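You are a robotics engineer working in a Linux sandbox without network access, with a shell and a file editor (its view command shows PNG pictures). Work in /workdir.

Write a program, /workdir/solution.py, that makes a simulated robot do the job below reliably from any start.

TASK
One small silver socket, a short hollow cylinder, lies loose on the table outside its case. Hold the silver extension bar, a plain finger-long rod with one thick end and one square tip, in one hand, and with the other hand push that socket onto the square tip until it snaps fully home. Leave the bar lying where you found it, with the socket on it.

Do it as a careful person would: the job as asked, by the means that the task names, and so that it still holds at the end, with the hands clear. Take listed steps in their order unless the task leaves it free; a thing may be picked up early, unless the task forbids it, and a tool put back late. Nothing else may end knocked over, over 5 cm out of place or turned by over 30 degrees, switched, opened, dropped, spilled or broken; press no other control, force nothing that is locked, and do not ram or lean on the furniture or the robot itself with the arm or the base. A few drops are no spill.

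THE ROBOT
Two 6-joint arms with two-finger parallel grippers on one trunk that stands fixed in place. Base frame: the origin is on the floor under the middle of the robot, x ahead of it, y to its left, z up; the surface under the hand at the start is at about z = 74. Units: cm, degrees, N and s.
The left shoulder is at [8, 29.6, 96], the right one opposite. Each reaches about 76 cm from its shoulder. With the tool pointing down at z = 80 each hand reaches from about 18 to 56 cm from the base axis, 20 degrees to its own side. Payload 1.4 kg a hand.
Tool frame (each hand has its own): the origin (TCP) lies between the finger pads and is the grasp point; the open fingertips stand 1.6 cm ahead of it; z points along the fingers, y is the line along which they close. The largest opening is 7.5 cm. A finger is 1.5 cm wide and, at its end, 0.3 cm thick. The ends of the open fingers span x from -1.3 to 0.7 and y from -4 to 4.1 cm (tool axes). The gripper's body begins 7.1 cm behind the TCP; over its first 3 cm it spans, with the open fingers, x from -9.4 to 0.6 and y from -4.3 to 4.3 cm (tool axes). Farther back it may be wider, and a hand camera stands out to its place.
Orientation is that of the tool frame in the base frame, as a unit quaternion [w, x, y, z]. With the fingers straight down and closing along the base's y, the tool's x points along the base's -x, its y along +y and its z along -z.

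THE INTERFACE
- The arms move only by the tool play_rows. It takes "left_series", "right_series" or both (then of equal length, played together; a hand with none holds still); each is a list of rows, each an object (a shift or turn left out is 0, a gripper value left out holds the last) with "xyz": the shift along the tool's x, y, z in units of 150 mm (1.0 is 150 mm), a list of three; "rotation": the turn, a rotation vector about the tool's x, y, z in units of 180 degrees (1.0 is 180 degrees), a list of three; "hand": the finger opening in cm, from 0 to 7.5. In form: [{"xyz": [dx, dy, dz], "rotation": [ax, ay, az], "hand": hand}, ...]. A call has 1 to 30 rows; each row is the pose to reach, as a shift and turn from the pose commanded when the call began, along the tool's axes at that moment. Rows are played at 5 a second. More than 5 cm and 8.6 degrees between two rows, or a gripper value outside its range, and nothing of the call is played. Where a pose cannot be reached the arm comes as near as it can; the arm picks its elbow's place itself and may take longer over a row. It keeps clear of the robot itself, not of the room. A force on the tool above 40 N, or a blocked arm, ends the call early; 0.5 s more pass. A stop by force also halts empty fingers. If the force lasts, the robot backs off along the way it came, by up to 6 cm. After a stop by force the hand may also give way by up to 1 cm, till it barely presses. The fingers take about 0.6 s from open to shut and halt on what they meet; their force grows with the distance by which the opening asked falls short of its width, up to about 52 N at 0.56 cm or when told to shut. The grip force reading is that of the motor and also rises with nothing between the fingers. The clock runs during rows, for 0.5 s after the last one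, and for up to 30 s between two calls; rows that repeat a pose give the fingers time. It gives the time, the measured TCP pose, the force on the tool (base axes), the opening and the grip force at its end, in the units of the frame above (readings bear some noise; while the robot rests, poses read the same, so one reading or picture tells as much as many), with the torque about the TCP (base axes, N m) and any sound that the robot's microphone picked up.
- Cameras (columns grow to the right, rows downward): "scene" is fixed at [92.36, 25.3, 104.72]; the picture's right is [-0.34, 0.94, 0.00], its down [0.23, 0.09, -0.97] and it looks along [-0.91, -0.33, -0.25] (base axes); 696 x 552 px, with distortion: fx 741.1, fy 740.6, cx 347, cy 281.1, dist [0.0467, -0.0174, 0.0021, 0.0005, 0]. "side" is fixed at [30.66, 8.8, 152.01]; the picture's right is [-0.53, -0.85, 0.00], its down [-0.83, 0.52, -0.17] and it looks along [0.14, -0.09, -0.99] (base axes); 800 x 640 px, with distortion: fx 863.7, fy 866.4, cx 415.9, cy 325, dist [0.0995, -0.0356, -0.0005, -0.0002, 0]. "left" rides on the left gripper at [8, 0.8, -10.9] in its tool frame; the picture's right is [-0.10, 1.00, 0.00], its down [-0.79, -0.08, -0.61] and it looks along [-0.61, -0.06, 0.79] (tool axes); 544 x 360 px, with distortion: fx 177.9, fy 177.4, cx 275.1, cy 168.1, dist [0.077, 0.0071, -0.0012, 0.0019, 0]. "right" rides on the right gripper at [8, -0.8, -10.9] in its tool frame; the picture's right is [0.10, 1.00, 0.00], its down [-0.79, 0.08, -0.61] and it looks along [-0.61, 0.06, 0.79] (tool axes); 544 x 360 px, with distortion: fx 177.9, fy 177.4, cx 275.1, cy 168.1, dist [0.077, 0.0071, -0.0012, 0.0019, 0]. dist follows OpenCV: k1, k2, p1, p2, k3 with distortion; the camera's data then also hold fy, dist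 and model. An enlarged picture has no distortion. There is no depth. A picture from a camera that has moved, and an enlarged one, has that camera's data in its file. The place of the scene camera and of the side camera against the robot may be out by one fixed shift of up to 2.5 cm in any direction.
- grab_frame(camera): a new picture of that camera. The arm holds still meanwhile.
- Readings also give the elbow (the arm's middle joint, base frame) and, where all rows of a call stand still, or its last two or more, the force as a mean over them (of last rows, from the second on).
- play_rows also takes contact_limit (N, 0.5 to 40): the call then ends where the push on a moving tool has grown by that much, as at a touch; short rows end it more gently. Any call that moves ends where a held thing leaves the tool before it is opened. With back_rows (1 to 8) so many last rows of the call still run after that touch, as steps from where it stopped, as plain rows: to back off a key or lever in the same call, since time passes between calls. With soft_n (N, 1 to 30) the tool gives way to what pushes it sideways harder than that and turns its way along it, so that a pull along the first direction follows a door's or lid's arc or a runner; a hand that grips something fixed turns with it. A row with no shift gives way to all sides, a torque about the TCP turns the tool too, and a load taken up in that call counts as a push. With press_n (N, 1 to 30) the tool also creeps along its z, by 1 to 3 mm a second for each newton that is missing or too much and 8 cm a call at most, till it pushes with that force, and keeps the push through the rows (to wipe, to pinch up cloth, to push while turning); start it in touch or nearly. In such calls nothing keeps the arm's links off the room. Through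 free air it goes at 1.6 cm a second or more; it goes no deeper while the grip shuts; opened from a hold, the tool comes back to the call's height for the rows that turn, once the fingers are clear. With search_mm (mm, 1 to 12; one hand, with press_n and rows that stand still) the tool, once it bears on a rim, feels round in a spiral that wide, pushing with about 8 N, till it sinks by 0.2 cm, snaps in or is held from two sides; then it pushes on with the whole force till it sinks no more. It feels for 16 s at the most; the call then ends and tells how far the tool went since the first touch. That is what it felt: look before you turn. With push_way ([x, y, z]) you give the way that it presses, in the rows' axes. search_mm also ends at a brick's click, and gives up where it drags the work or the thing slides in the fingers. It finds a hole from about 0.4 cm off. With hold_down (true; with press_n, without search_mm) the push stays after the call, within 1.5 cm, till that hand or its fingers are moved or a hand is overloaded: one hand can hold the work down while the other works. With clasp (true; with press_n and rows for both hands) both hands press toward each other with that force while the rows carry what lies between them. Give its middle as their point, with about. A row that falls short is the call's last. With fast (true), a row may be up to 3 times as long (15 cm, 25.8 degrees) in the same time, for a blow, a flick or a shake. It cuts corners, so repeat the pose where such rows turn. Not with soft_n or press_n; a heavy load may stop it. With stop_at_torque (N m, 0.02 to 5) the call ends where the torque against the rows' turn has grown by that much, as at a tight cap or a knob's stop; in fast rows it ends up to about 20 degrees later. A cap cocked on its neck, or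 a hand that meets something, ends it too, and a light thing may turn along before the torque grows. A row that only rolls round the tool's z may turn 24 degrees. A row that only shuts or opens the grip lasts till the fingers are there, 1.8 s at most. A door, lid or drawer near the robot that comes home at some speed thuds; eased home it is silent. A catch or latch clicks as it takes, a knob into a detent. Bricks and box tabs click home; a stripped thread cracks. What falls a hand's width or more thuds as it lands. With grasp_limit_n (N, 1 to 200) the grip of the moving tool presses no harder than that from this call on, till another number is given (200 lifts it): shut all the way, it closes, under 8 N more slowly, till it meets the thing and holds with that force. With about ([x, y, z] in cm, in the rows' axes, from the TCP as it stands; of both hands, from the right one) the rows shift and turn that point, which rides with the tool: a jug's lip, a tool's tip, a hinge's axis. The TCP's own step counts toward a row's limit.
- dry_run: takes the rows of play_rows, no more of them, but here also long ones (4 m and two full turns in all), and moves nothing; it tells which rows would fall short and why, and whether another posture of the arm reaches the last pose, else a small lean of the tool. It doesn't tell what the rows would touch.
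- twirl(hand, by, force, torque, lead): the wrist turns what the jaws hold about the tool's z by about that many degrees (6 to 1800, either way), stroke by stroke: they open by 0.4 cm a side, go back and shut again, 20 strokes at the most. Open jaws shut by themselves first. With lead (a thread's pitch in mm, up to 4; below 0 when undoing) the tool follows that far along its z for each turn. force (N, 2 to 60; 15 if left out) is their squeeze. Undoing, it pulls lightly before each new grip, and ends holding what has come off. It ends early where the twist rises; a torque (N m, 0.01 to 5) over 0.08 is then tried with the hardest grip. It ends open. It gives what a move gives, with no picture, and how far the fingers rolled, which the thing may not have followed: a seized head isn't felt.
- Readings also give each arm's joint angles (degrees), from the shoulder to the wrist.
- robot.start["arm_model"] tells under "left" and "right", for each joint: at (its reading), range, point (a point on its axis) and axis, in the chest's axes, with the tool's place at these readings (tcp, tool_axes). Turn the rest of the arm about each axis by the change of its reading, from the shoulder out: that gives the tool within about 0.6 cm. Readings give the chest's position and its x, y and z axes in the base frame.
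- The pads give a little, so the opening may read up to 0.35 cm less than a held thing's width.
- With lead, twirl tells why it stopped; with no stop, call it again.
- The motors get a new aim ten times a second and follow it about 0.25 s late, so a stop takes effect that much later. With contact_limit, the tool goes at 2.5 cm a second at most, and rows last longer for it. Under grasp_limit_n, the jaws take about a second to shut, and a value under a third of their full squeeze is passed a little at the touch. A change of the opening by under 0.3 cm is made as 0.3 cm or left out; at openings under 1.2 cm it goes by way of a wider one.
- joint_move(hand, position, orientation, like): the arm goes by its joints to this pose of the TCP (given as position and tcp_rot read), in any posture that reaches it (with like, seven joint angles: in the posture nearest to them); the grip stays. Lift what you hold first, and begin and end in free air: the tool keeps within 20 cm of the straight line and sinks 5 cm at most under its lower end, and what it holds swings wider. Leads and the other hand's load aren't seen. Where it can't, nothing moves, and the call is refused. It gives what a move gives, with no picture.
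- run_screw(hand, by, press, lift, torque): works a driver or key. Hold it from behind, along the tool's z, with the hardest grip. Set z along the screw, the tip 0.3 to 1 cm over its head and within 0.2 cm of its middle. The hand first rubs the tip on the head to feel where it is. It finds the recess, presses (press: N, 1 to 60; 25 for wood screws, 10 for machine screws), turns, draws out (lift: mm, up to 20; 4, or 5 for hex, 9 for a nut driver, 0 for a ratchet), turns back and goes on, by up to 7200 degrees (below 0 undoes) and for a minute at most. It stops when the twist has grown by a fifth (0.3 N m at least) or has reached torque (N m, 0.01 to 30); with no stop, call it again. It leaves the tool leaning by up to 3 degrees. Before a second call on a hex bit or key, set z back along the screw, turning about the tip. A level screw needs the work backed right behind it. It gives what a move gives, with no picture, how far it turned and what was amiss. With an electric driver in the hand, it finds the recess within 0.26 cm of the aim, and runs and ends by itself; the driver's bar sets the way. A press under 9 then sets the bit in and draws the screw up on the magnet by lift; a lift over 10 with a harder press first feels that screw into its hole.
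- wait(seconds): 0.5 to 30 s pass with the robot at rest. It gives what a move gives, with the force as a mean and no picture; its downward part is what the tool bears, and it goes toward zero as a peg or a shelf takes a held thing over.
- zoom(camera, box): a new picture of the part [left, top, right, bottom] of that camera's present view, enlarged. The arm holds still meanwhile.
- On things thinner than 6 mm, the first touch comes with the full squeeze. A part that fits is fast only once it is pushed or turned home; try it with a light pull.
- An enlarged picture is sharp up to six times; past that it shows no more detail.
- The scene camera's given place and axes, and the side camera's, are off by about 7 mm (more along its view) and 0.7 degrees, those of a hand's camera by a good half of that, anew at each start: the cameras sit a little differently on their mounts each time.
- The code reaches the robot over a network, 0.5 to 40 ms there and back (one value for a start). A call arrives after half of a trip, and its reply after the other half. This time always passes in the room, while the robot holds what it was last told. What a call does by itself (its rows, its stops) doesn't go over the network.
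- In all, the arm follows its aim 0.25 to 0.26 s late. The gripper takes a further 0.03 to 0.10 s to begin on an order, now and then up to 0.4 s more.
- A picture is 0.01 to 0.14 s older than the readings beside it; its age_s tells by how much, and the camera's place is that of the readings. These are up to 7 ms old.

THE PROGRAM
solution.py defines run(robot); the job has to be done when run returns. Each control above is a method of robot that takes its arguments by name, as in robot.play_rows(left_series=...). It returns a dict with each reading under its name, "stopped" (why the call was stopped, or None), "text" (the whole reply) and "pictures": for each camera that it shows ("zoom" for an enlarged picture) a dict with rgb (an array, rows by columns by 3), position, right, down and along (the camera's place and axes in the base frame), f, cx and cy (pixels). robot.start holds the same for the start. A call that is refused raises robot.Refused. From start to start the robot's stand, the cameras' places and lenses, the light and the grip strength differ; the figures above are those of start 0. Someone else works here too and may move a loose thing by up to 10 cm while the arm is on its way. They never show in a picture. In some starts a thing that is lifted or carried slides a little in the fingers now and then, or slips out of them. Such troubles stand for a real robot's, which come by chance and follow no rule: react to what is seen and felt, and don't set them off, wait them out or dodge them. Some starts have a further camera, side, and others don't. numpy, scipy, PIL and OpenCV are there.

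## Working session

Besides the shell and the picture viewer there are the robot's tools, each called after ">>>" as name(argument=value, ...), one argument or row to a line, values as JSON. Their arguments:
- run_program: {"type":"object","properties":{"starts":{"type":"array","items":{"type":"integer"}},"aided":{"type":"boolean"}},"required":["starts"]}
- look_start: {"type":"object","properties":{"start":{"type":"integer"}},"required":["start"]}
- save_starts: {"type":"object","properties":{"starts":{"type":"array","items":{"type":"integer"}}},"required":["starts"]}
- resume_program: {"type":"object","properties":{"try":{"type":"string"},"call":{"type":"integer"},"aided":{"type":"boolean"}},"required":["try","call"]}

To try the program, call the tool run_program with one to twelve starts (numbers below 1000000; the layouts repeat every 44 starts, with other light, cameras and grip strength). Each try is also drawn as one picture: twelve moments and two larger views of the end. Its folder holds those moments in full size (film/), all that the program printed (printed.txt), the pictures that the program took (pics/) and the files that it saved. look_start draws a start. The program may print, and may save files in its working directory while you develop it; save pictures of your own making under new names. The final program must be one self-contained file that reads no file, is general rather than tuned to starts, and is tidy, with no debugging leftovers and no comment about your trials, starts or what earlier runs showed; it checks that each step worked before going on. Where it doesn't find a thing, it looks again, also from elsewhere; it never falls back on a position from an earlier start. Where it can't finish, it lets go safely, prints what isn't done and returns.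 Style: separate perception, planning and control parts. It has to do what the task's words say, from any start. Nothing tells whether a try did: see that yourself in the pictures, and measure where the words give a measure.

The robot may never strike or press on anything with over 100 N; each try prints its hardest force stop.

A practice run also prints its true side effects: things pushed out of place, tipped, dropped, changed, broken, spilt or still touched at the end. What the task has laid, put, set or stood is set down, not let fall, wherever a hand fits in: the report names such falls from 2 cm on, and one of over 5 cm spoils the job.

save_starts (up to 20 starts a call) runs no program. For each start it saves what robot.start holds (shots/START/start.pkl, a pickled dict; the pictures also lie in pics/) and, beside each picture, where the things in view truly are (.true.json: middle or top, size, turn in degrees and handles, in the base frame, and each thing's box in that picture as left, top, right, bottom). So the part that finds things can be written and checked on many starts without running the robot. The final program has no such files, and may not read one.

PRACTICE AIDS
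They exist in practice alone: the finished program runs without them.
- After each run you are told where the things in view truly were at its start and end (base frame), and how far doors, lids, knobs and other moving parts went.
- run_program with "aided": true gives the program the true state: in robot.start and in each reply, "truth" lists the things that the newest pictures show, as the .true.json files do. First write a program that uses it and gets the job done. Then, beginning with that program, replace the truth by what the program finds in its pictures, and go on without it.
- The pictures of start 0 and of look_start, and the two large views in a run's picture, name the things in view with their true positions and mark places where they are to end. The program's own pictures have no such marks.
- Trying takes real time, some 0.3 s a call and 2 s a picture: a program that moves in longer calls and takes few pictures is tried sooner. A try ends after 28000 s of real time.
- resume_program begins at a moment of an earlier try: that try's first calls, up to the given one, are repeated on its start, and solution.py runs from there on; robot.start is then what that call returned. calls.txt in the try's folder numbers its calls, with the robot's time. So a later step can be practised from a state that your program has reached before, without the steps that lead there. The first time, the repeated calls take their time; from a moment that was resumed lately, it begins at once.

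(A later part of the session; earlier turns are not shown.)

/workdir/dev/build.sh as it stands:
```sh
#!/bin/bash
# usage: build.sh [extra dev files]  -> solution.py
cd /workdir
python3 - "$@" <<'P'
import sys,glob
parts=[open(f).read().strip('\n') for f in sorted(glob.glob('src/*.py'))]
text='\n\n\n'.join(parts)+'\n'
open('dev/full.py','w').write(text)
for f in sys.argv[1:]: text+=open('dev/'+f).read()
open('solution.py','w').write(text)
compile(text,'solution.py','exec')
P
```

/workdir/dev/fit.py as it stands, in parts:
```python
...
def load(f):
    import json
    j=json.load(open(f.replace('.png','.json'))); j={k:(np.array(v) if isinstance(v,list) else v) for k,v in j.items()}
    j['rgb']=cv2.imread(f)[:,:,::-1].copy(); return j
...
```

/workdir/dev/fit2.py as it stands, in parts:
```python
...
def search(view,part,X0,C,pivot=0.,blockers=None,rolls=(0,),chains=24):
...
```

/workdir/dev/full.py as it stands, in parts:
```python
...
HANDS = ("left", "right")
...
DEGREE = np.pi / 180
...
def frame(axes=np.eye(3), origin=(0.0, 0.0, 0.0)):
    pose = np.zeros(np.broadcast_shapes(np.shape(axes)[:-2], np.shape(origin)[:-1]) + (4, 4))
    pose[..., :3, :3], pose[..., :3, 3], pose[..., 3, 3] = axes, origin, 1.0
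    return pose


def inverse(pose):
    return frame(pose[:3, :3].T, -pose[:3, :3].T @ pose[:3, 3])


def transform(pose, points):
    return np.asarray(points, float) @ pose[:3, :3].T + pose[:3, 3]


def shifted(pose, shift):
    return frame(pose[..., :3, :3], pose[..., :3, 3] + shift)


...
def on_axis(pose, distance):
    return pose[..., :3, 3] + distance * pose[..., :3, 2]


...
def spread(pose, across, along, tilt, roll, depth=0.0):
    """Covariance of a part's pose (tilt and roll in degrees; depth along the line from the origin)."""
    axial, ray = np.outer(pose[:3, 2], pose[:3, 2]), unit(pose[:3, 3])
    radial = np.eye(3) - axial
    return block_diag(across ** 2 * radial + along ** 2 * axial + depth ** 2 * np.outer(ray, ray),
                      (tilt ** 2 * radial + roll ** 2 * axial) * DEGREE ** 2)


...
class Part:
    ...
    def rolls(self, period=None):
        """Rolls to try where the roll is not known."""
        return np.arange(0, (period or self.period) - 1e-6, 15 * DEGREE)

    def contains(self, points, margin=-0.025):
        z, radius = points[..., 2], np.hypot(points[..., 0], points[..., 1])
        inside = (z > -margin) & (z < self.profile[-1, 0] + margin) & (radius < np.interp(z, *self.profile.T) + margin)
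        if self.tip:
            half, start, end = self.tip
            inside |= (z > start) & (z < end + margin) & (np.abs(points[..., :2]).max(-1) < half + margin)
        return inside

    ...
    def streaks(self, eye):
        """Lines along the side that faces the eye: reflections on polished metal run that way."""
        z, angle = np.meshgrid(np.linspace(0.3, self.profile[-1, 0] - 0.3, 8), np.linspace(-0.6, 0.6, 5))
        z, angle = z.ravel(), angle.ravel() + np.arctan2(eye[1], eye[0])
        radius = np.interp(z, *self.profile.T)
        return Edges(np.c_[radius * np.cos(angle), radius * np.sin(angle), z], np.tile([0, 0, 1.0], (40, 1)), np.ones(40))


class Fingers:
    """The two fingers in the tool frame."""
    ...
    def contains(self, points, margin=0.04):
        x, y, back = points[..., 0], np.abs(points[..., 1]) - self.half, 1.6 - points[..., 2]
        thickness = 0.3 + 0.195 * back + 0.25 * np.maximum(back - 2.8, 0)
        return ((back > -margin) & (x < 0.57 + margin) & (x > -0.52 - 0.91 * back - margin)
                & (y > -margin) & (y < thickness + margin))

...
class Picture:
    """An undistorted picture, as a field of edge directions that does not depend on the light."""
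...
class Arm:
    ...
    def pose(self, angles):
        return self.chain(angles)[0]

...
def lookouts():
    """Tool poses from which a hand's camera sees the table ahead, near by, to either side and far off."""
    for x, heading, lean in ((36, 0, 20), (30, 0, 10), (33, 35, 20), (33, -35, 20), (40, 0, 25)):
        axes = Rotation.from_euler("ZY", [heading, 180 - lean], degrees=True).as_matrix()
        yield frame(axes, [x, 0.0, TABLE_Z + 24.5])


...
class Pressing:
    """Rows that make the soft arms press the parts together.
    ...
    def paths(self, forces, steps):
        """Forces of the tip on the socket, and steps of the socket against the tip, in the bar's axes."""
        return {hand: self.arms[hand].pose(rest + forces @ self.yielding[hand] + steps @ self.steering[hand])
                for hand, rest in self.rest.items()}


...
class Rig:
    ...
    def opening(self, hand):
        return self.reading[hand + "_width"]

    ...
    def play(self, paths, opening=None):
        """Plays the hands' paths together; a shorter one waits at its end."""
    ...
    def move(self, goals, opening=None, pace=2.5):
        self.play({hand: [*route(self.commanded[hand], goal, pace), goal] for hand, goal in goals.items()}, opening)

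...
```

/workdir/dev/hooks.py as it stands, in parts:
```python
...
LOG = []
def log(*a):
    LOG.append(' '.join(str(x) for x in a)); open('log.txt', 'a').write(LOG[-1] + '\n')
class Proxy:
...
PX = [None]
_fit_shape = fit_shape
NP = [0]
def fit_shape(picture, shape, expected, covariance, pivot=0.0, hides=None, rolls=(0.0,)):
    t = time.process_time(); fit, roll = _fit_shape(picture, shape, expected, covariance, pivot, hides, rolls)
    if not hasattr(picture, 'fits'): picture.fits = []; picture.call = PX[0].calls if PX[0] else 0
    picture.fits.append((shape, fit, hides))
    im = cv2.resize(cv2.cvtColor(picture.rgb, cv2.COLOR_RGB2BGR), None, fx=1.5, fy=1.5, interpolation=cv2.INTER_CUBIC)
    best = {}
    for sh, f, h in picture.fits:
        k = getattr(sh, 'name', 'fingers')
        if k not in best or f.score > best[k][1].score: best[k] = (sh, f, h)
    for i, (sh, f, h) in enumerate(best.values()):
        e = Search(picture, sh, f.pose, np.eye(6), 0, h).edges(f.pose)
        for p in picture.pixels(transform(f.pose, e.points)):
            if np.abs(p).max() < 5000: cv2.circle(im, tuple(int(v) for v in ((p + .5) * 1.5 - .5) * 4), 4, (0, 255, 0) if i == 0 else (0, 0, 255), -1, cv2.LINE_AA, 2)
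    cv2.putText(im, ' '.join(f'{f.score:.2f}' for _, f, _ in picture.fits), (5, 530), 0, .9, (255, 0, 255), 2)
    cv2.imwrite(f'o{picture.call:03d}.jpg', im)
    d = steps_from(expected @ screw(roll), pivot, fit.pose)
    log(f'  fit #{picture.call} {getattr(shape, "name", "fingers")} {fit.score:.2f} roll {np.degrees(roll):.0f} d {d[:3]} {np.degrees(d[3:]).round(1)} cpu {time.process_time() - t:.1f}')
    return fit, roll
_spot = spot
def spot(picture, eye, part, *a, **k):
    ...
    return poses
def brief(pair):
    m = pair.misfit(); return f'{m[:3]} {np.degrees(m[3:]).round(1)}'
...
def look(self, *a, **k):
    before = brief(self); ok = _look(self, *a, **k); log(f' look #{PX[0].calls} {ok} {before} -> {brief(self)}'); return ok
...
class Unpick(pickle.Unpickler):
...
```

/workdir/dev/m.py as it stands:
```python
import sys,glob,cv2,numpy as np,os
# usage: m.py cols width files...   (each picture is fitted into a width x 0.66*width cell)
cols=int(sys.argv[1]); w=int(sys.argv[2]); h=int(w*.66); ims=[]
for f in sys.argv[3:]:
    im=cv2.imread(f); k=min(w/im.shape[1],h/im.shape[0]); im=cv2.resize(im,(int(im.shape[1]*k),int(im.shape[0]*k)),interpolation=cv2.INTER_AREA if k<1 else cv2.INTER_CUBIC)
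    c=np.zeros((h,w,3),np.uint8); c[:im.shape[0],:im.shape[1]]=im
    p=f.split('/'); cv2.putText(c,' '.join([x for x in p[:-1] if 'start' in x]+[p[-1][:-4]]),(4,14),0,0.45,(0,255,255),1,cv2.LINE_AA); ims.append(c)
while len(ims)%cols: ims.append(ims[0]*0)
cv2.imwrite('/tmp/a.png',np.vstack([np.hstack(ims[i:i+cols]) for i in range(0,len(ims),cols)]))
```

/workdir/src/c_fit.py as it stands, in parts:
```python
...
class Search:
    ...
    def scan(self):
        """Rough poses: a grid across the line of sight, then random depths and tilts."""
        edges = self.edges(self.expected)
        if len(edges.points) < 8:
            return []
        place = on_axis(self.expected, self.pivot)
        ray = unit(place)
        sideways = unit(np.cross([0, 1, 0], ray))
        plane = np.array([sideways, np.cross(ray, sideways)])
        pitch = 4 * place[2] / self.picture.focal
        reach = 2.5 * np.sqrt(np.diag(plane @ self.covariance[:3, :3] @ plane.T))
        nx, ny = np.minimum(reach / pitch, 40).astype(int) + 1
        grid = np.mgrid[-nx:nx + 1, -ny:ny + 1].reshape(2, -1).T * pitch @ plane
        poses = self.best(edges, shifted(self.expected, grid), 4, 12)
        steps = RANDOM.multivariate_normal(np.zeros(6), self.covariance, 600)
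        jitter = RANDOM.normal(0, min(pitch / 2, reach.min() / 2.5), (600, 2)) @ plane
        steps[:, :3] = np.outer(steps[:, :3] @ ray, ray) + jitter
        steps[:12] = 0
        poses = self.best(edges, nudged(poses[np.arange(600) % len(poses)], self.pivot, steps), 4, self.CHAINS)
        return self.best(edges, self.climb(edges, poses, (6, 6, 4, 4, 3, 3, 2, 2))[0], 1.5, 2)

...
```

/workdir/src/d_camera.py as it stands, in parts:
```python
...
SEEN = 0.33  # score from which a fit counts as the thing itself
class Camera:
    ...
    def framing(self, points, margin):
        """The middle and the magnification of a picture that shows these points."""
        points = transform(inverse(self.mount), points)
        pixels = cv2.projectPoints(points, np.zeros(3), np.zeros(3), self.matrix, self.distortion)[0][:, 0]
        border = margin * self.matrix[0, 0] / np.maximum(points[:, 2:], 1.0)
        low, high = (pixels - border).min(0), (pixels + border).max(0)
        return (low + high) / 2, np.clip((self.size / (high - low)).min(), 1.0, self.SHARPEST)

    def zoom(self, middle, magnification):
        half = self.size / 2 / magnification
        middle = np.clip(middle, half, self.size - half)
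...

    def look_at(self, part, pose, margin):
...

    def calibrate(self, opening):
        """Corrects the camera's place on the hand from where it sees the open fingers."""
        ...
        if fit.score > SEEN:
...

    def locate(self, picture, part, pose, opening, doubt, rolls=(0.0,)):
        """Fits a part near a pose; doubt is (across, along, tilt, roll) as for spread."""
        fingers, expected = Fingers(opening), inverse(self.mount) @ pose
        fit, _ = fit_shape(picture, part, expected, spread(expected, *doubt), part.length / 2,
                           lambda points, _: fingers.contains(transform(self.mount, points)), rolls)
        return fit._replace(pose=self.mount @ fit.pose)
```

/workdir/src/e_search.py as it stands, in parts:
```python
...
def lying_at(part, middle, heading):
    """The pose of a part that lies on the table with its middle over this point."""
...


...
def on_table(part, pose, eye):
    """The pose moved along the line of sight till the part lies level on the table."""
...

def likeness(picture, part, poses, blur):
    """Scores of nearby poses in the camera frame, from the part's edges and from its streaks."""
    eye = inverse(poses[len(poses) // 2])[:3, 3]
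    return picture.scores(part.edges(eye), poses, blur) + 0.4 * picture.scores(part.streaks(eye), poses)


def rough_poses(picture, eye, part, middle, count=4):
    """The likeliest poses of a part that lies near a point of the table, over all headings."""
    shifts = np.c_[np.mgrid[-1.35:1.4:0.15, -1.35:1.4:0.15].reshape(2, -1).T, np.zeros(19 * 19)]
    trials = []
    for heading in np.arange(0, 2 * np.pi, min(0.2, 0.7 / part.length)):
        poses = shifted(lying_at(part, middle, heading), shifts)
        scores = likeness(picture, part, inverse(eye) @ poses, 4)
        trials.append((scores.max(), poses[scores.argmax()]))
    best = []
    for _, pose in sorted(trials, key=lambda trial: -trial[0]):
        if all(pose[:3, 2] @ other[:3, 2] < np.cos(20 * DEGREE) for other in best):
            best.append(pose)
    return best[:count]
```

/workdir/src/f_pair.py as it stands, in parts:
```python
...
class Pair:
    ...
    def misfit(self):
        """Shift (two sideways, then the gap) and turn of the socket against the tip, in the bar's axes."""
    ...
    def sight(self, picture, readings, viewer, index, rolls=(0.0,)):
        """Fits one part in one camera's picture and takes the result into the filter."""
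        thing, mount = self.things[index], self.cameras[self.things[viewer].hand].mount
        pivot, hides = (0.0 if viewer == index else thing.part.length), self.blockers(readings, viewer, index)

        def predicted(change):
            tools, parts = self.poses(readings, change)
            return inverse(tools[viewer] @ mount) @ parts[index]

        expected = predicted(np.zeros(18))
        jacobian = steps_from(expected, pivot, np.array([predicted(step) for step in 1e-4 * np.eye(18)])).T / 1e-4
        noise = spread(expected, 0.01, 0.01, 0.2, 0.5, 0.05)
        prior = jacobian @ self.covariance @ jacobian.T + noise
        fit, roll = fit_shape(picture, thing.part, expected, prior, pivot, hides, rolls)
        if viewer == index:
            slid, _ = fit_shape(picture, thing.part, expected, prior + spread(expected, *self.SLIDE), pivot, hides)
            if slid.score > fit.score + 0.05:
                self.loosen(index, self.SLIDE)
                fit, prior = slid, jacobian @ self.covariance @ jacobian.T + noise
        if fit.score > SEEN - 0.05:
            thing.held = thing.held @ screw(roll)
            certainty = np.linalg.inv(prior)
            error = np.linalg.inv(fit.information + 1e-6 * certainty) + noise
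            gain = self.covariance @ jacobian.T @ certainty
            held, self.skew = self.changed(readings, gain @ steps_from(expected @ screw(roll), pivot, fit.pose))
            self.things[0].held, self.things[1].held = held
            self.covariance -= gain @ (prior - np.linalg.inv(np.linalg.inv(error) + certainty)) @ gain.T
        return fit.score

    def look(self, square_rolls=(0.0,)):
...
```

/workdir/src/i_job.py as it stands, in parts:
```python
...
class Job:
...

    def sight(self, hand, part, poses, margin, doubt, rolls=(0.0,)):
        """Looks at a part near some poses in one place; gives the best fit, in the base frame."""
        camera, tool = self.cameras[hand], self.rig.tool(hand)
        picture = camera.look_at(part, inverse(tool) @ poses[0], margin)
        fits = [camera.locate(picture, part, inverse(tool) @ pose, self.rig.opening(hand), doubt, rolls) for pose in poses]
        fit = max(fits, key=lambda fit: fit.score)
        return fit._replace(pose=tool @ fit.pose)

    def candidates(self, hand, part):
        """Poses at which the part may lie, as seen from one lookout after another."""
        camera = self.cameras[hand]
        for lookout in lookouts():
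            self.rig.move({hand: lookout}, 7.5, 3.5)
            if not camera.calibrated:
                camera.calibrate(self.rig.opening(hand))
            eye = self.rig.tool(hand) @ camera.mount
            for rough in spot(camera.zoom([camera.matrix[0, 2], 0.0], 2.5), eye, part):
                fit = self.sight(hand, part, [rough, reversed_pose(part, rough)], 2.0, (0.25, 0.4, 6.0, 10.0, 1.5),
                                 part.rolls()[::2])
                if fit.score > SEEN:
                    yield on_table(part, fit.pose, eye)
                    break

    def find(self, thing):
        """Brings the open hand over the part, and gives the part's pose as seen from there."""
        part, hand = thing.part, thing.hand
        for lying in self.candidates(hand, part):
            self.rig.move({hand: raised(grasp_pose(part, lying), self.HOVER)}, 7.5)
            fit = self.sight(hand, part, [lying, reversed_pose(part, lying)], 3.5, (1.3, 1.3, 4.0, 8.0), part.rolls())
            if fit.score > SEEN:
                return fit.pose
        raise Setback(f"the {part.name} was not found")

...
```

```bash
cd /workdir && python3 - <<'E'
s=open('src/d_camera.py').read()
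a=s.index('    def locate(')
s=s[:a]+'''    def locate(self, picture, part, poses, opening, doubt, rolls=(0.0,)):
        """The best fit of a part near one of some poses; doubt gives the arguments of spread."""
        fingers = Fingers(opening)
        fits = [fit_shape(picture, part, expected, spread(expected, *doubt), part.length / 2,
                          lambda points, _: fingers.contains(transform(self.mount, points)), rolls)[0]
                for expected in inverse(self.mount) @ poses]
        fit = max(fits, key=lambda fit: fit.score + streakiness(picture, part, fit.pose[None])[0])
        return fit._replace(pose=self.mount @ fit.pose)
'''
open('src/d_camera.py','w').write(s)
s=open('src/c_fit.py').read()
s=s.replace('''        edges = self.edges(self.expected)
        if len(edges.points) < 8:
            return []
        place = on_axis(self.expected, self.pivot)
''','''        edges, place = self.edges(self.expected), on_axis(self.expected, self.pivot)
        if len(edges.points) < 8 or place[2] < 3.0:
            return []
''')
s+='''

def streakiness(picture, part, poses):
    """A bonus for each of some nearby poses, as far as the picture's streaks run along the part."""
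    return 0.4 * picture.scores(part.streaks(inverse(poses[len(poses) // 2])[:3, 3]), poses)
'''
open('src/c_fit.py','w').write(s)
s=open('src/e_search.py').read()
a=s.index('def likeness('); b=s.index('def rough_poses(')
s=s[:a]+s[b:]
s=s.replace('''        poses = shifted(lying_at(part, middle, heading), shifts)
        scores = likeness(picture, part, inverse(eye) @ poses, 4)
        trials.append((scores.max(), poses[scores.argmax()]))''','''        pose = lying_at(part, middle, heading)
        edges, poses = part.edges(transform(inverse(pose), eye[:3, 3])), inverse(eye) @ shifted(pose, shifts)
        scores = picture.scores(edges, poses, 4) + streakiness(picture, part, poses)
        trials.append((scores.max(), eye @ poses[scores.argmax()]))''')
open('src/e_search.py','w').write(s)
s=open('src/i_job.py').read()
a=s.index('    def sight('); b=s.index('    def find(')
s=s[:a]+'''    def sight(self, hand, part, poses, margin, doubt, rolls=(0.0,)):
        """Looks at a part near some poses in one place; gives the best fit, in the base frame."""
        camera, tool = self.cameras[hand], self.rig.tool(hand)
        picture = camera.look_at(part, inverse(tool) @ poses[0], margin)
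        fit = camera.locate(picture, part, inverse(tool) @ poses, self.rig.opening(hand), doubt, rolls)
        return fit._replace(pose=tool @ fit.pose)

    def candidates(self, hand, part):
        """Poses at which the part may lie, as seen from one lookout after another."""
        camera = self.cameras[hand]
        for lookout in lookouts():
            self.rig.move({hand: lookout}, 7.5, 3.5)
            if not camera.calibrated:
                camera.calibrate(self.rig.opening(hand))
            tool = self.rig.tool(hand)
            eye = tool @ camera.mount
            for spot in glinting_spots(camera.zoom([camera.matrix[0, 2], 0.0], 2.5), eye, part):
                picture = camera.zoom(*camera.framing(transform(inverse(tool), [spot]), part.length / 2 + 1.5))
                fit = camera.locate(picture, part, inverse(tool) @ rough_poses(picture, eye, part, spot),
                                    self.rig.opening(hand), (0.2, 0.25, 5.0, 10.0, 1.5), part.rolls()[::2])
                if fit.score > SEEN - 0.1:
                    yield on_table(part, tool @ fit.pose, eye)
                    break

'''+s[b:]
s=s.replace("3.5, (1.3, 1.3, 4.0, 8.0), part.rolls())","4.5, (1.7, 1.7, 4.0, 8.0), part.rolls())")
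open('src/i_job.py','w').write(s)
s=open('dev/hooks.py').read()
a=s.index('_spot = spot'); b=s.index('def brief(')
s=s[:a]+'''_spots = glinting_spots
def glinting_spots(picture, eye, part, *a, **k):
    S = _spots(picture, eye, part, *a, **k); log(f'  spots #{PX[0].calls} {part.name}', [p[:2].tolist() for p in S]); return S
'''+s[b:]
open('dev/hooks.py','w').write(s)
E
dev/build.sh hooks.py
```

```text
(no output)
```

>>> run_program(
  starts=[2],
)

```text
start 2: the program ran to its end; ended at 159 s after 115 calls; force stops 0; side effects: extension bar was pushed out of place; extension bar is still touched; socket is still touched; picture: runs/020_start2/film.png
truly, at the start (base frame, cm): extension bar middle [53.0, -3.8, 74.7], turned 0.0 degrees; 10 mm socket middle [49.7, -10.0, 74.8], turned -90.0 degrees; 2.1 mm hex key middle [59.8, -24.6, 74.4], turned -170.0 degrees; 3 mm hex key middle [61.7, -20.9, 75.7], turned -74.0 degrees; 2.5 mm hex key middle [61.7, -21.5, 75.7], turned -74.0 degrees; 2.2 mm hex key middle [61.6, -22.0, 75.7], turned -74.0 degrees; 2 mm hex key middle [61.7, -22.2, 75.7], turned -74.0 degrees; 1.5 mm hex key middle [61.8, -22.6, 75.7], turned -74.0 degrees; 1.3 mm hex key middle [61.8, -22.9, 75.7], turned -74.0 degrees; 4 mm hex key middle [60.8, -24.0, 74.2], turned 8.0 degrees; hex key holder middle [63.0, -20.3, 74.9], turned -74.0 degrees; 4.5 mm hex key middle [62.7, -21.6, 75.2], turned -74.0 degrees; 5 mm hex key middle [62.8, -20.9, 75.2], turned -74.0 degrees; 6 mm hex key middle [62.8, -20.0, 75.2], turned -74.0 degrees; 3.5 mm hex key middle [62.8, -22.8, 75.2], turned -74.0 degrees; wall switch middle [53.7, -42.1, 75.6], turned -98.0 degrees
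truly, at the end (base frame, cm): extension bar middle [36.7, 7.8, 77.9], turned 20.0 degrees; 10 mm socket middle [38.2, 3.2, 77.9], turned 18.0 degrees; multimeter dial middle [63.6, 26.0, 77.9], turned to -60.0 degrees (shut -60.0, open 60.0); 3 mm hex key middle [61.7, -20.9, 75.7], turned -74.0 degrees; multimeter middle [65.0, 26.0, 75.7], turned -90.0 degrees; 6 mm hex key middle [62.8, -20.0, 75.2], turned -74.0 degrees; 2.5 mm hex key middle [61.7, -21.5, 75.7], turned -74.0 degrees; 2.2 mm hex key middle [61.6, -22.0, 75.7], turned -74.0 degrees; 5 mm hex key middle [62.8, -20.9, 75.2], turned -74.0 degrees; hex key holder middle [63.0, -20.3, 74.9], turned -74.0 degrees; 2 mm hex key middle [61.7, -22.2, 75.7], turned -74.0 degrees; 2.1 mm hex key middle [59.8, -24.6, 74.4], turned -170.0 degrees; 4.5 mm hex key middle [62.7, -21.6, 75.2], turned -74.0 degrees; 1.5 mm hex key middle [61.8, -22.6, 75.7], turned -74.0 degrees; 1.3 mm hex key middle [61.8, -22.9, 75.7], turned -74.0 degrees; 3.5 mm hex key middle [62.8, -22.8, 75.2], turned -74.0 degrees
truly, parts that move: multimeter dial turns from -60 (shut) to 60 (open) degrees: -60 at the start, -60 to -60 on the way, -60 at the end; socket case lid turns from 0 (shut) to 165 (open) degrees: -0 at the start, -0 to -0 on the way, -0 at the end; wall switch toggle turns from -26 (shut) to 26 (open) degrees: -26 at the start, -26 to -26 on the way, -26 at the end
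Not done: the parts were lost from sight
```

```bash
cd /workdir; sed -n '/take.*socket/,$p' runs/020_start2/log.txt | sed 's/ cpu.*//' ; python3 dev/m.py 4 490 $(ls runs/020_start2/o*.jpg | tail -20)
```

```text
take #39 t=48.8 ['socket']
  fit #41 fingers 0.68 roll 0 d [-0.   -0.02  0.04] [ 0. -0. -0.]
  spots #42 socket [[51.25, -9.5], [63.0, -11.25], [58.75, 24.0]]
  fit #43 socket 0.37 roll 0 d [-0.04  0.14 -0.04] [-5.2 -1.5 -2.6]
  fit #43 socket 0.27 roll 0 d [-0.01 -0.14  0.42] [-9.5  3.  -5.3]
  fit #43 socket 0.25 roll 0 d [ 0.07 -0.11  0.06] [ 0.7 -7.1 -3.1]
  fit #43 socket 0.24 roll 0 d [-0.33 -0.44  1.15] [-9.6 -3.8  7.6]
  fit #45 socket 0.40 roll 15 d [ 0.17 -0.06 -1.42] [-1.6 -3.4 -4.8]
  fit #45 socket 0.36 roll 30 d [ 0.17 -0.07 -1.38] [-2.4 -0.4  3.1]
  fit #48 socket 0.55 roll 45 d [ 0.22  0.05 -0.59] [-0.5 -0.4  1.3]
  fit #51 socket 0.50 roll 0 d [ 0.11 -0.   -0.21] [0.  0.5 1.4]
  fit #60 socket 0.49 roll 0 d [-0.16  0.01 -0.02] [-0.  -0.3  0.2]
  fit #63 socket 0.51 roll 0 d [-0.07  0.    0.05] [-0.3  0.5  1.1]
  fit #66 socket 0.66 roll 15 d [-0.01  0.03  0.17] [  0.5  -4.1 -12.4]
line_up #66 t=75.1 []
  fit #73 bar 0.73 roll 0 d [ 0.01  0.01 -0.06] [ 0.  -0.7 -0.5]
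  fit #73 bar 0.73 roll 0 d [ 0.01  0.01 -0.07] [ 0.  -0.7 -0.5]
  fit #73 socket 0.65 roll 0 d [-0.   -0.   -0.03] [-0.3 -0.3 -0. ]
  fit #73 socket 0.66 roll 0 d [-0.   -0.   -0.02] [-0.2 -0.2 -0. ]
  fit #73 bar 0.44 roll 0 d [ 0.91 -0.41  1.41] [ 0.4 -2.2 -1.5]
  fit #73 socket 0.52 roll 120 d [-1.06 -0.36 -0.22] [-0.5 -2.7 -1.3]
 look #73 True [ 0.57 -9.62  5.29] [0.1 0.9 1.7] -> [  0.09 -10.44   5.7 ] [ -0.2  -0.6 -31.2]
  fit #81 bar 0.62 roll 0 d [ 0.01  0.   -0.02] [ 0.2  0.2 -0.1]
  fit #81 bar 0.62 roll 0 d [ 0.01  0.   -0.05] [ 0.2  0.1 -0.2]
  fit #81 socket 0.73 roll 0 d [ 0.01  0.   -0.01] [ 0.1 -0.2  0.2]
  fit #81 socket 0.73 roll 0 d [ 0.01  0.   -0.02] [ 0.3 -0.   0.3]
  fit #81 bar 0.47 roll 0 d [-1.76  0.15  0.2 ] [-1.5 -4.2 -1.3]
  fit #81 socket 0.48 roll 0 d [-0.03 -0.06 -0.22] [ 0.3 -0.3 -0. ]
 look #81 True [-7.8   4.89  5.84] [ 2.7 -2.1 -3.7] -> [-8.95  5.37  6.3 ] [ 0.6  1.  -6.1]
  fit #85 bar 0.60 roll 0 d [ 0.    0.   -0.01] [ 0.  -0.1 -0.5]
  fit #85 bar 0.60 roll 0 d [ 0.    0.   -0.01] [-0.  -0.2 -1.1]
  fit #85 socket 0.60 roll 0 d [0.   0.   0.02] [ 0.1 -0.1 -0.1]
  fit #85 socket 0.58 roll 0 d [0.   0.   0.04] [ 0.2 -0.6 -0.7]
  fit #85 bar 0.39 roll 0 d [0.13 0.45 0.47] [ 0.2 -0.3 -0.3]
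  fit #85 socket 0.54 roll 0 d [ 0.1  -0.17 -0.26] [ 0.2  0.2 -0. ]
 look #85 True [0.14 0.24 3.54] [ 0.4  0.1 -0.1] -> [ 0.33 -0.13  3.82] [0.7 0.  0.1]
  fit #89 bar 0.57 roll 0 d [ 0.    0.   -0.02] [-0.1 -0.1 -0.2]
  fit #89 bar 0.61 roll 0 d [ 0.    0.01 -0.04] [-0.1 -0.  -0.2]
  fit #89 socket 0.60 roll 0 d [-0.    0.   -0.03] [-0.1 -0.1  0. ]
  fit #89 socket 0.61 roll 0 d [ 0.    0.01 -0.06] [-0.3 -0.1  0.2]
  fit #89 bar 0.39 roll 0 d [-0.01  0.15  0.08] [ 0.1 -0.2 -0.3]
  fit #89 socket 0.63 roll 0 d [ 0.06 -0.02 -0.07] [-0.1 -0.3 -0.3]
 look #89 True [-0.01  0.05  1.56] [-0.8  0.4 -1. ] -> [-0.   -0.1   1.61] [-0.8  0.2 -1.2]
  fit #94 bar 0.56 roll 0 d [-0. -0.  0.] [ 0.  -0.2 -0.2]
  fit #94 bar 0.55 roll 0 d [-0. -0. -0.] [ 0.1 -0.3 -0.3]
  fit #94 socket 0.58 roll 0 d [ 0.    0.01 -0.03] [-0.3 -0.  -0.2]
  fit #94 socket 0.60 roll 0 d [ 0.01  0.01 -0.1 ] [-1.4  1.4 -0.3]
  fit #94 bar 0.40 roll 0 d [ 0.05 -0.    0.03] [0.2 0.2 0. ]
  fit #94 socket 0.36 roll 0 d [ 0.06 -0.09 -0.1 ] [-0.3 -0.4 -0.5]
 look #94 True [0.02 0.03 0.55] [-0.9  0.5 -1. ] -> [ 0.08 -0.03  0.44] [-0.7  0.5 -1.1]
engage #94 t=108.7 []
  fit #107 bar 0.55 roll 0 d [-0.  0.  0.] [ 0.1 -0.1 -0. ]
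  fit #107 bar 0.56 roll 0 d [-0.01  0.    0.07] [ 0.3 -0.1 -0.5]
  fit #107 socket 0.60 roll 0 d [-0.    0.    0.01] [-0.1 -0.1 -0.1]
  fit #107 socket 0.60 roll 0 d [-0.    0.    0.02] [-0.3 -0.1 -0.2]
  fit #107 bar 0.43 roll 0 d [ 0.05  0.06 -0.02] [-0.1 -0.2  0.2]
  fit #107 socket 0.45 roll 0 d [ 0.07 -0.03 -0.03] [0.1 0.  0.1]
 look #107 True [ 0.28  0.56 -0.13] [ 0.4  0.2 -0.3] -> [ 0.36  0.44 -0.16] [0.5 0.4 0. ]
  fit #111 bar 0.60 roll 0 d [ 0. -0.  0.] [-0.1 -0.1 -0.2]
  fit #111 bar 0.60 roll 0 d [-0.   -0.01  0.02] [-0.8 -0.  -0.4]
  fit #111 socket 0.58 roll 0 d [0.   0.04 0.02] [-0.2  0.2 -0.1]
  fit #111 socket 0.59 roll 0 d [-0.01  0.03  0.12] [-0.3 -0.6 -1.5]
  fit #111 bar 0.35 roll 0 d [ 0.04  0.03 -0.01] [-0.1 -0.3  0.1]
  fit #111 socket 0.36 roll 0 d [ 0.01 -0.02 -0.08] [0.  0.1 0.5]
 look #111 True [ 0.46  0.26 -0.14] [-0.   0.1  0.7] -> [0.52 0.24 0.12] [0.1 0.5 1.3]
  fit #115 bar 0.59 roll 0 d [ 0.   -0.    0.01] [ 0.  -0.1 -0.2]
  fit #115 bar 0.60 roll 0 d [-0.   -0.    0.03] [-0.5 -0.2 -0.5]
  fit #115 socket -0.01 roll 0 d [-0. -0.  0.] [ 0.  -0.   0.1]
  fit #115 socket 0.27 roll 0 d [-0.1   0.91  0.07] [-2.7  2.  -0.4]
  fit #115 bar 0.00 roll 0 d [0. 0. 0.] [ 0.  0. -0.]
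  fit #115 socket 0.00 roll 0 d [ 0.01 -0.11  0.01] [-1.   0.2  0.2]
 look #115 False [ 0.11  0.05 -0.13] [ 0.3 -0.1  0.2] -> [0.15 0.05 0.42] [ 0.3 -0.1  0.4]
end 115 158.8
```

View /tmp/a.png

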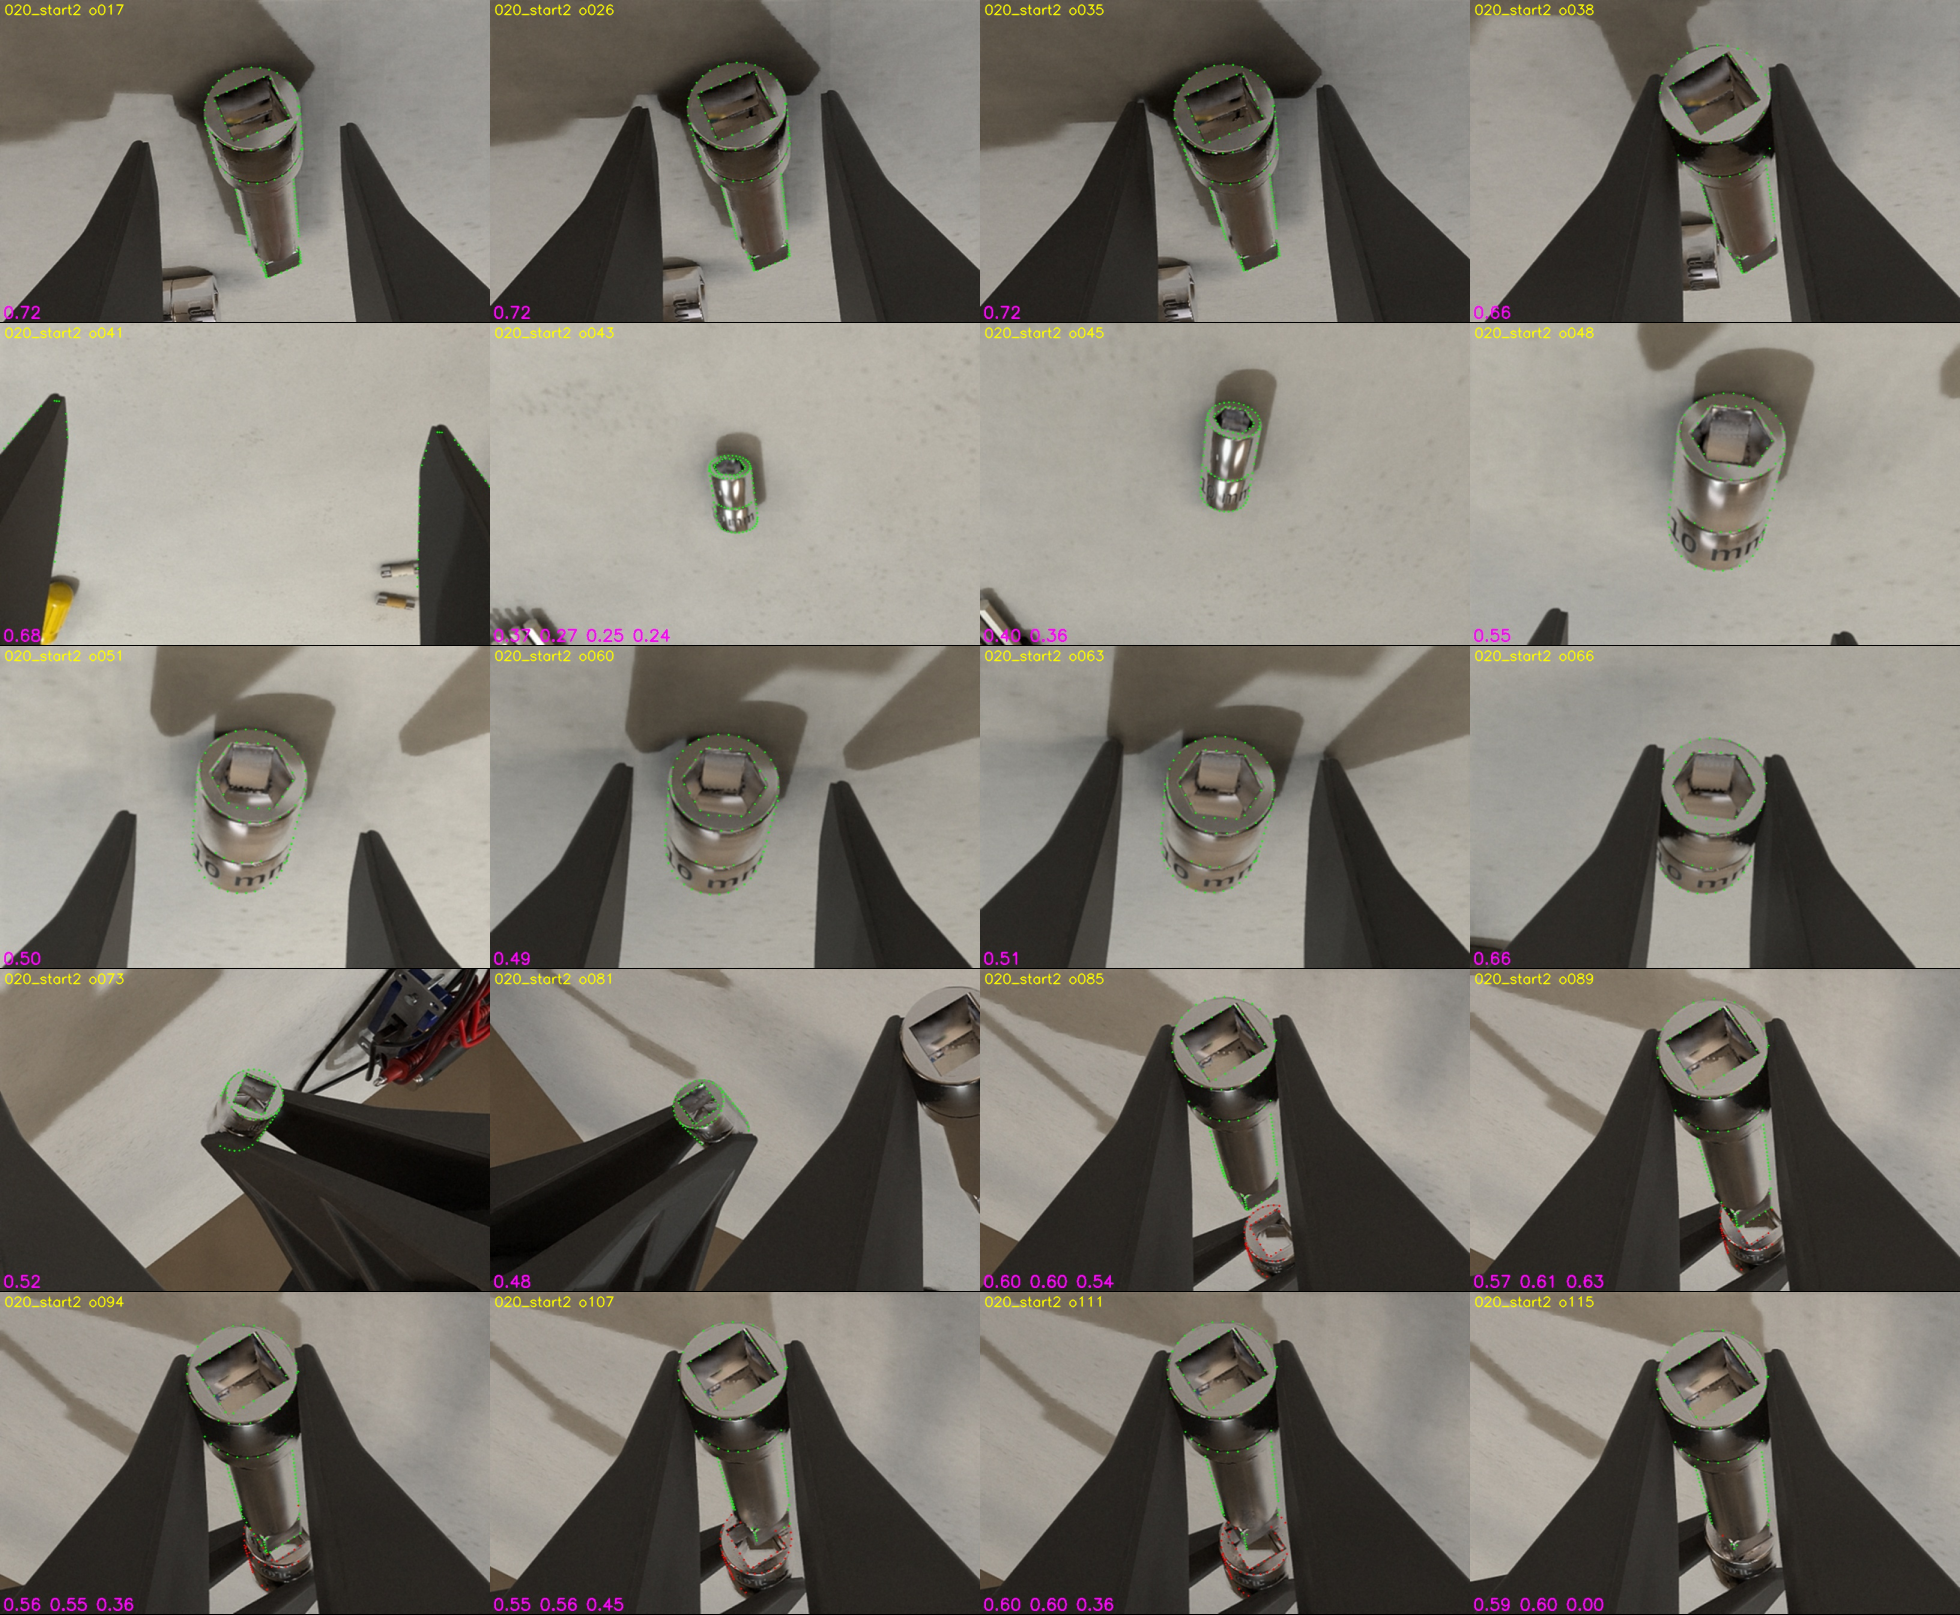

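```bash
cd /workdir && ls runs/020_start2/pics | tail -22 | tr '\n' ' '; tail -22 runs/020_start2/calls.txt | cut -c1-150; tail -1 runs/020_start2/log.txt; python3 dev/m.py 3 600 $(ls runs/020_start2/pics/*zoom.png | tail -6); ls -la --time-style=full-iso runs/020_start2/ | awk '{print $7,$9}' | cut -c1-8,19- | tr '\n' ' '
```

```text
101_zoom.json 101_zoom.png 105_zoom.json 105_zoom.png 106_zoom.json 106_zoom.png 110_zoom.json 110_zoom.png 111_zoom.json 111_zoom.png 126_zoom.json 126_zoom.png 127_zoom.json 127_zoom.png 132_zoom.json 132_zoom.png 133_zoom.json 133_zoom.png 137_zoom.json 137_zoom.png 138_zoom.json 138_zoom.png 94 108.7 s zoom
95 110.0 s play_rows
96 111.0 s play_rows
97 111.9 s play_rows
98 112.8 s play_rows
99 113.7 s play_rows
100 114.7 s play_rows
101 115.6 s play_rows
102 116.5 s play_rows
103 118.6 s play_rows
104 125.2 s play_rows
105 131.7 s play_rows
106 131.7 s zoom
107 131.7 s zoom
108 138.7 s play_rows
109 145.2 s play_rows
110 145.2 s zoom
111 145.3 s zoom
112 152.2 s play_rows
113 158.8 s play_rows
114 158.8 s zoom
115 158.8 s zoom
end 115 158.8 cpu 13
  17:54:57 . 17:47:43 .. 00:00:00 calls.txt 17:54:57 film 00:00:00 film.png 17:54:11 log.txt 17:47:53 o003.jpg 17:47:56 o005.jpg 17:48:07 o007.jpg 17:48:14 o011.jpg 17:48:22 o017.jpg 17:48:32 o026.jpg 17:48:42 o035.jpg 17:48:51 o038.jpg 17:49:07 o041.jpg 17:49:10 o043.jpg 17:49:18 o045.jpg 17:49:24 o048.jpg 17:49:30 o051.jpg 17:49:46 o060.jpg 17:49:51 o063.jpg 17:50:02 o066.jpg 17:50:39 o073.jpg 17:51:20 o081.jpg 17:51:30 o085.jpg 17:51:39 o089.jpg 17:51:50 o094.jpg 17:52:55 o107.jpg 17:53:32 o111.jpg 17:54:11 o115.jpg 17:54:10 pics 17:54:11 printed.txt 17:47:43 solution.py 17:47:49 state_1_take.pkl 17:48:59 state_39_take.pkl 17:50:02 state_66_line_up.pkl 17:51:50 state_94_engage.pkl 17:54:11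 trace.pkl 
```

View /tmp/a.png

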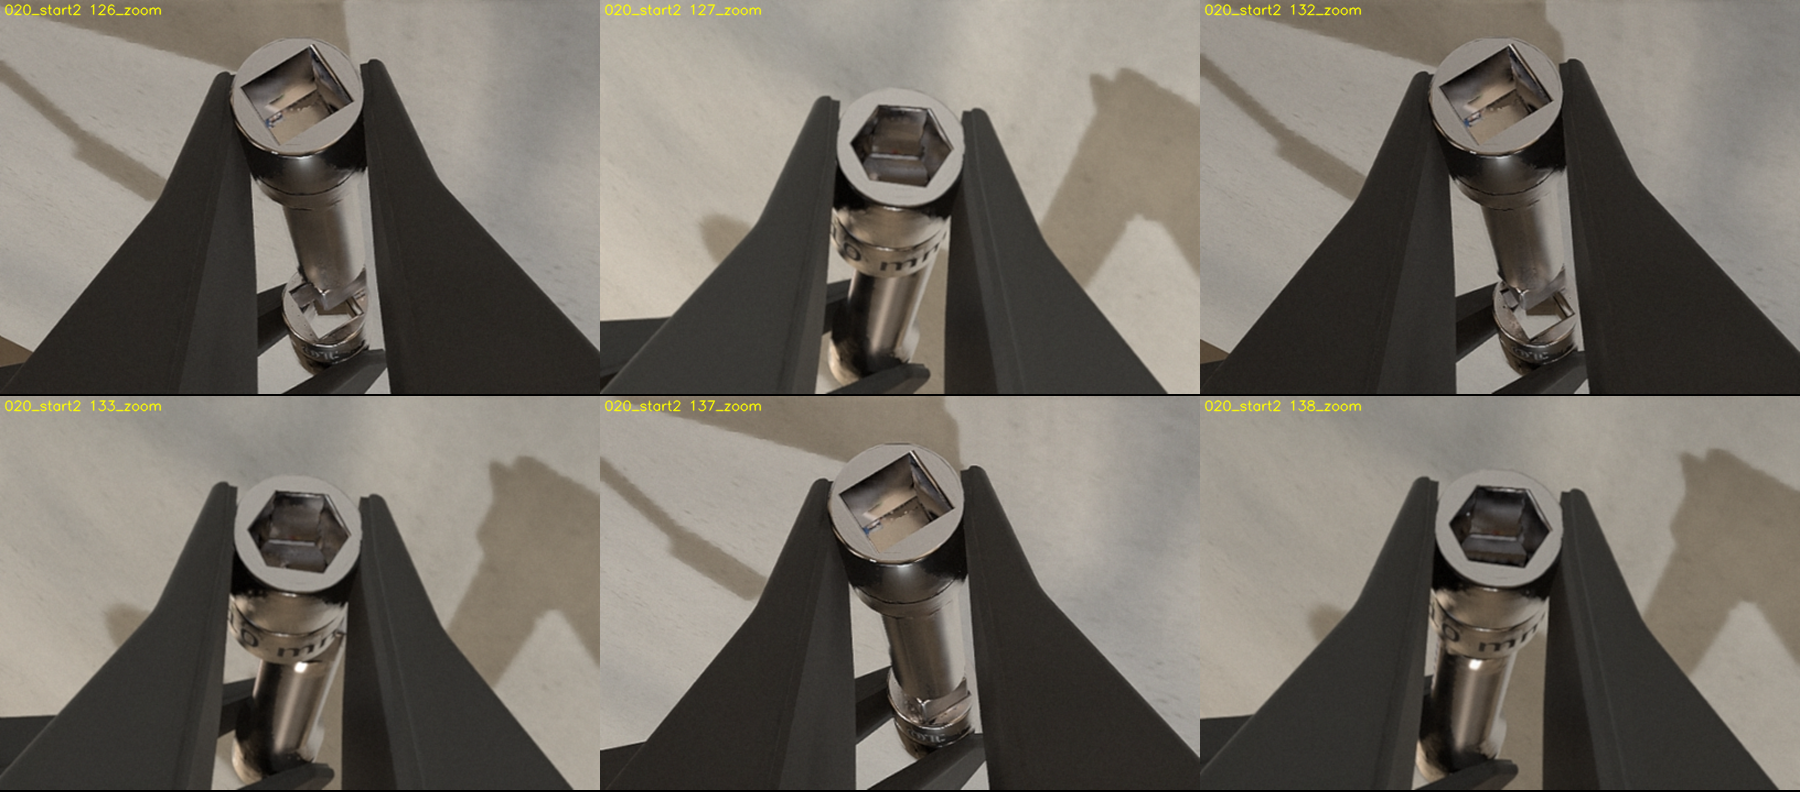

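```bash
cd /workdir && python3 - <<'E'
s=open('src/f_pair.py').read()
s=s.replace('''            self.covariance -= gain @ (prior - np.linalg.inv(np.linalg.inv(error) + certainty)) @ gain.T
''','''            self.covariance -= gain @ (prior - np.linalg.inv(np.linalg.inv(error) + certainty)) @ gain.T
            self.covariance = (self.covariance + self.covariance.T) / 2
''')
open('src/f_pair.py','w').write(s)
s=open('dev/hooks.py').read()
s=s.replace('''    if not hasattr(picture, 'fits'): picture.fits = []; picture.call = PX[0].calls if PX[0] else 0
''','''    if not hasattr(picture, 'fits'): picture.fits = []
''')
s=s.replace('''NP = [0]
''','''_Picture_init = Picture.__init__
def _pinit(self, data): _Picture_init(self, data); self.call = PX[0].calls if PX[0] else 0
Picture.__init__ = _pinit
def resumed(robot, path):
    import re
    PX[0] = Proxy(robot, int(re.search(r'state_(\\d+)', path).group(1))); return Unpick(open('/workdir/runs/' + path, 'rb')).load()
''')
s=s.replace("log(f'  fit #{picture.call}","log(f'  fit #{picture.call}").replace(" cpu {time.process_time() - t:.1f}')\n    return fit, roll","')\n    return fit, roll")
open('dev/hooks.py','w').write(s)
E
cat > dev/x1.py <<'E'
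def run(robot):
    job, pair = resumed(robot, '020_start2/state_94_engage.pkl'); rig = job.rig; pair.covariance = (pair.covariance + pair.covariance.T) / 2
    print('lag', [np.degrees(rig.lag[h]).round(2).tolist() for h in HANDS])
    pr = Pressing(rig, pair); aim = -pair.misfit(); u = np.array([1, 1, 0]) / np.sqrt(2); w = np.array([-1, 1, 0]) / np.sqrt(2)
    cur = np.zeros(9)
    def go(name, F, lat, shift, tilt, n, dith=0., gap=0.):
        nonlocal cur
        new = np.r_[lat * u + [0, 0, F], aim + np.r_[shift * u + [0, 0, gap], tilt * DEGREE * w]]
        P = cur + np.outer(np.arange(1, n + 1) / n, new - cur); cur = new; a = np.arange(n) * np.pi / 3; P[:-1, :2] += dith * np.c_[np.cos(a), np.sin(a)][:-1]
        rig.play(pr.paths(P[:, :3], P[:, 3:])); print(name, brief(pair))
    go('tilt', 0, 0, .3, 9, 6, gap=.5)
    m = pair.misfit(); aim[:2] -= m[:2] - .3 * u[:2]
    go('again', 0, 0, .3, 9, 3, gap=.5)
    go('touch', 0, 0, .3, 9, 3); go('load', 1, 0, .3, 9, 3); go('load', 2.5, 0, .3, 9, 3)
    for lat in (.4, .8, 1.2, 1.6): go(f'lat{lat}', 2.5, lat, .3 - lat * .3 / 1.6, 9, 3)
    pair.look(); print(LOG[-1])
    for t in (7, 5, 3, 1.5, 0, -1.5): go(f't{t}', 2.5, 1.6, 0, t, 3)
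    go('dith', 3, .8, 0, 0, 12, .5); go('dith', 4, 0, 0, 0, 12, .5); go('F6', 6, 0, 0, 0, 3); go('F2', 2, 0, 0, 0, 3)
    pair.look(); print(LOG[-1])
E
dev/build.sh hooks.py x1.py
```

```text
(no output)
```

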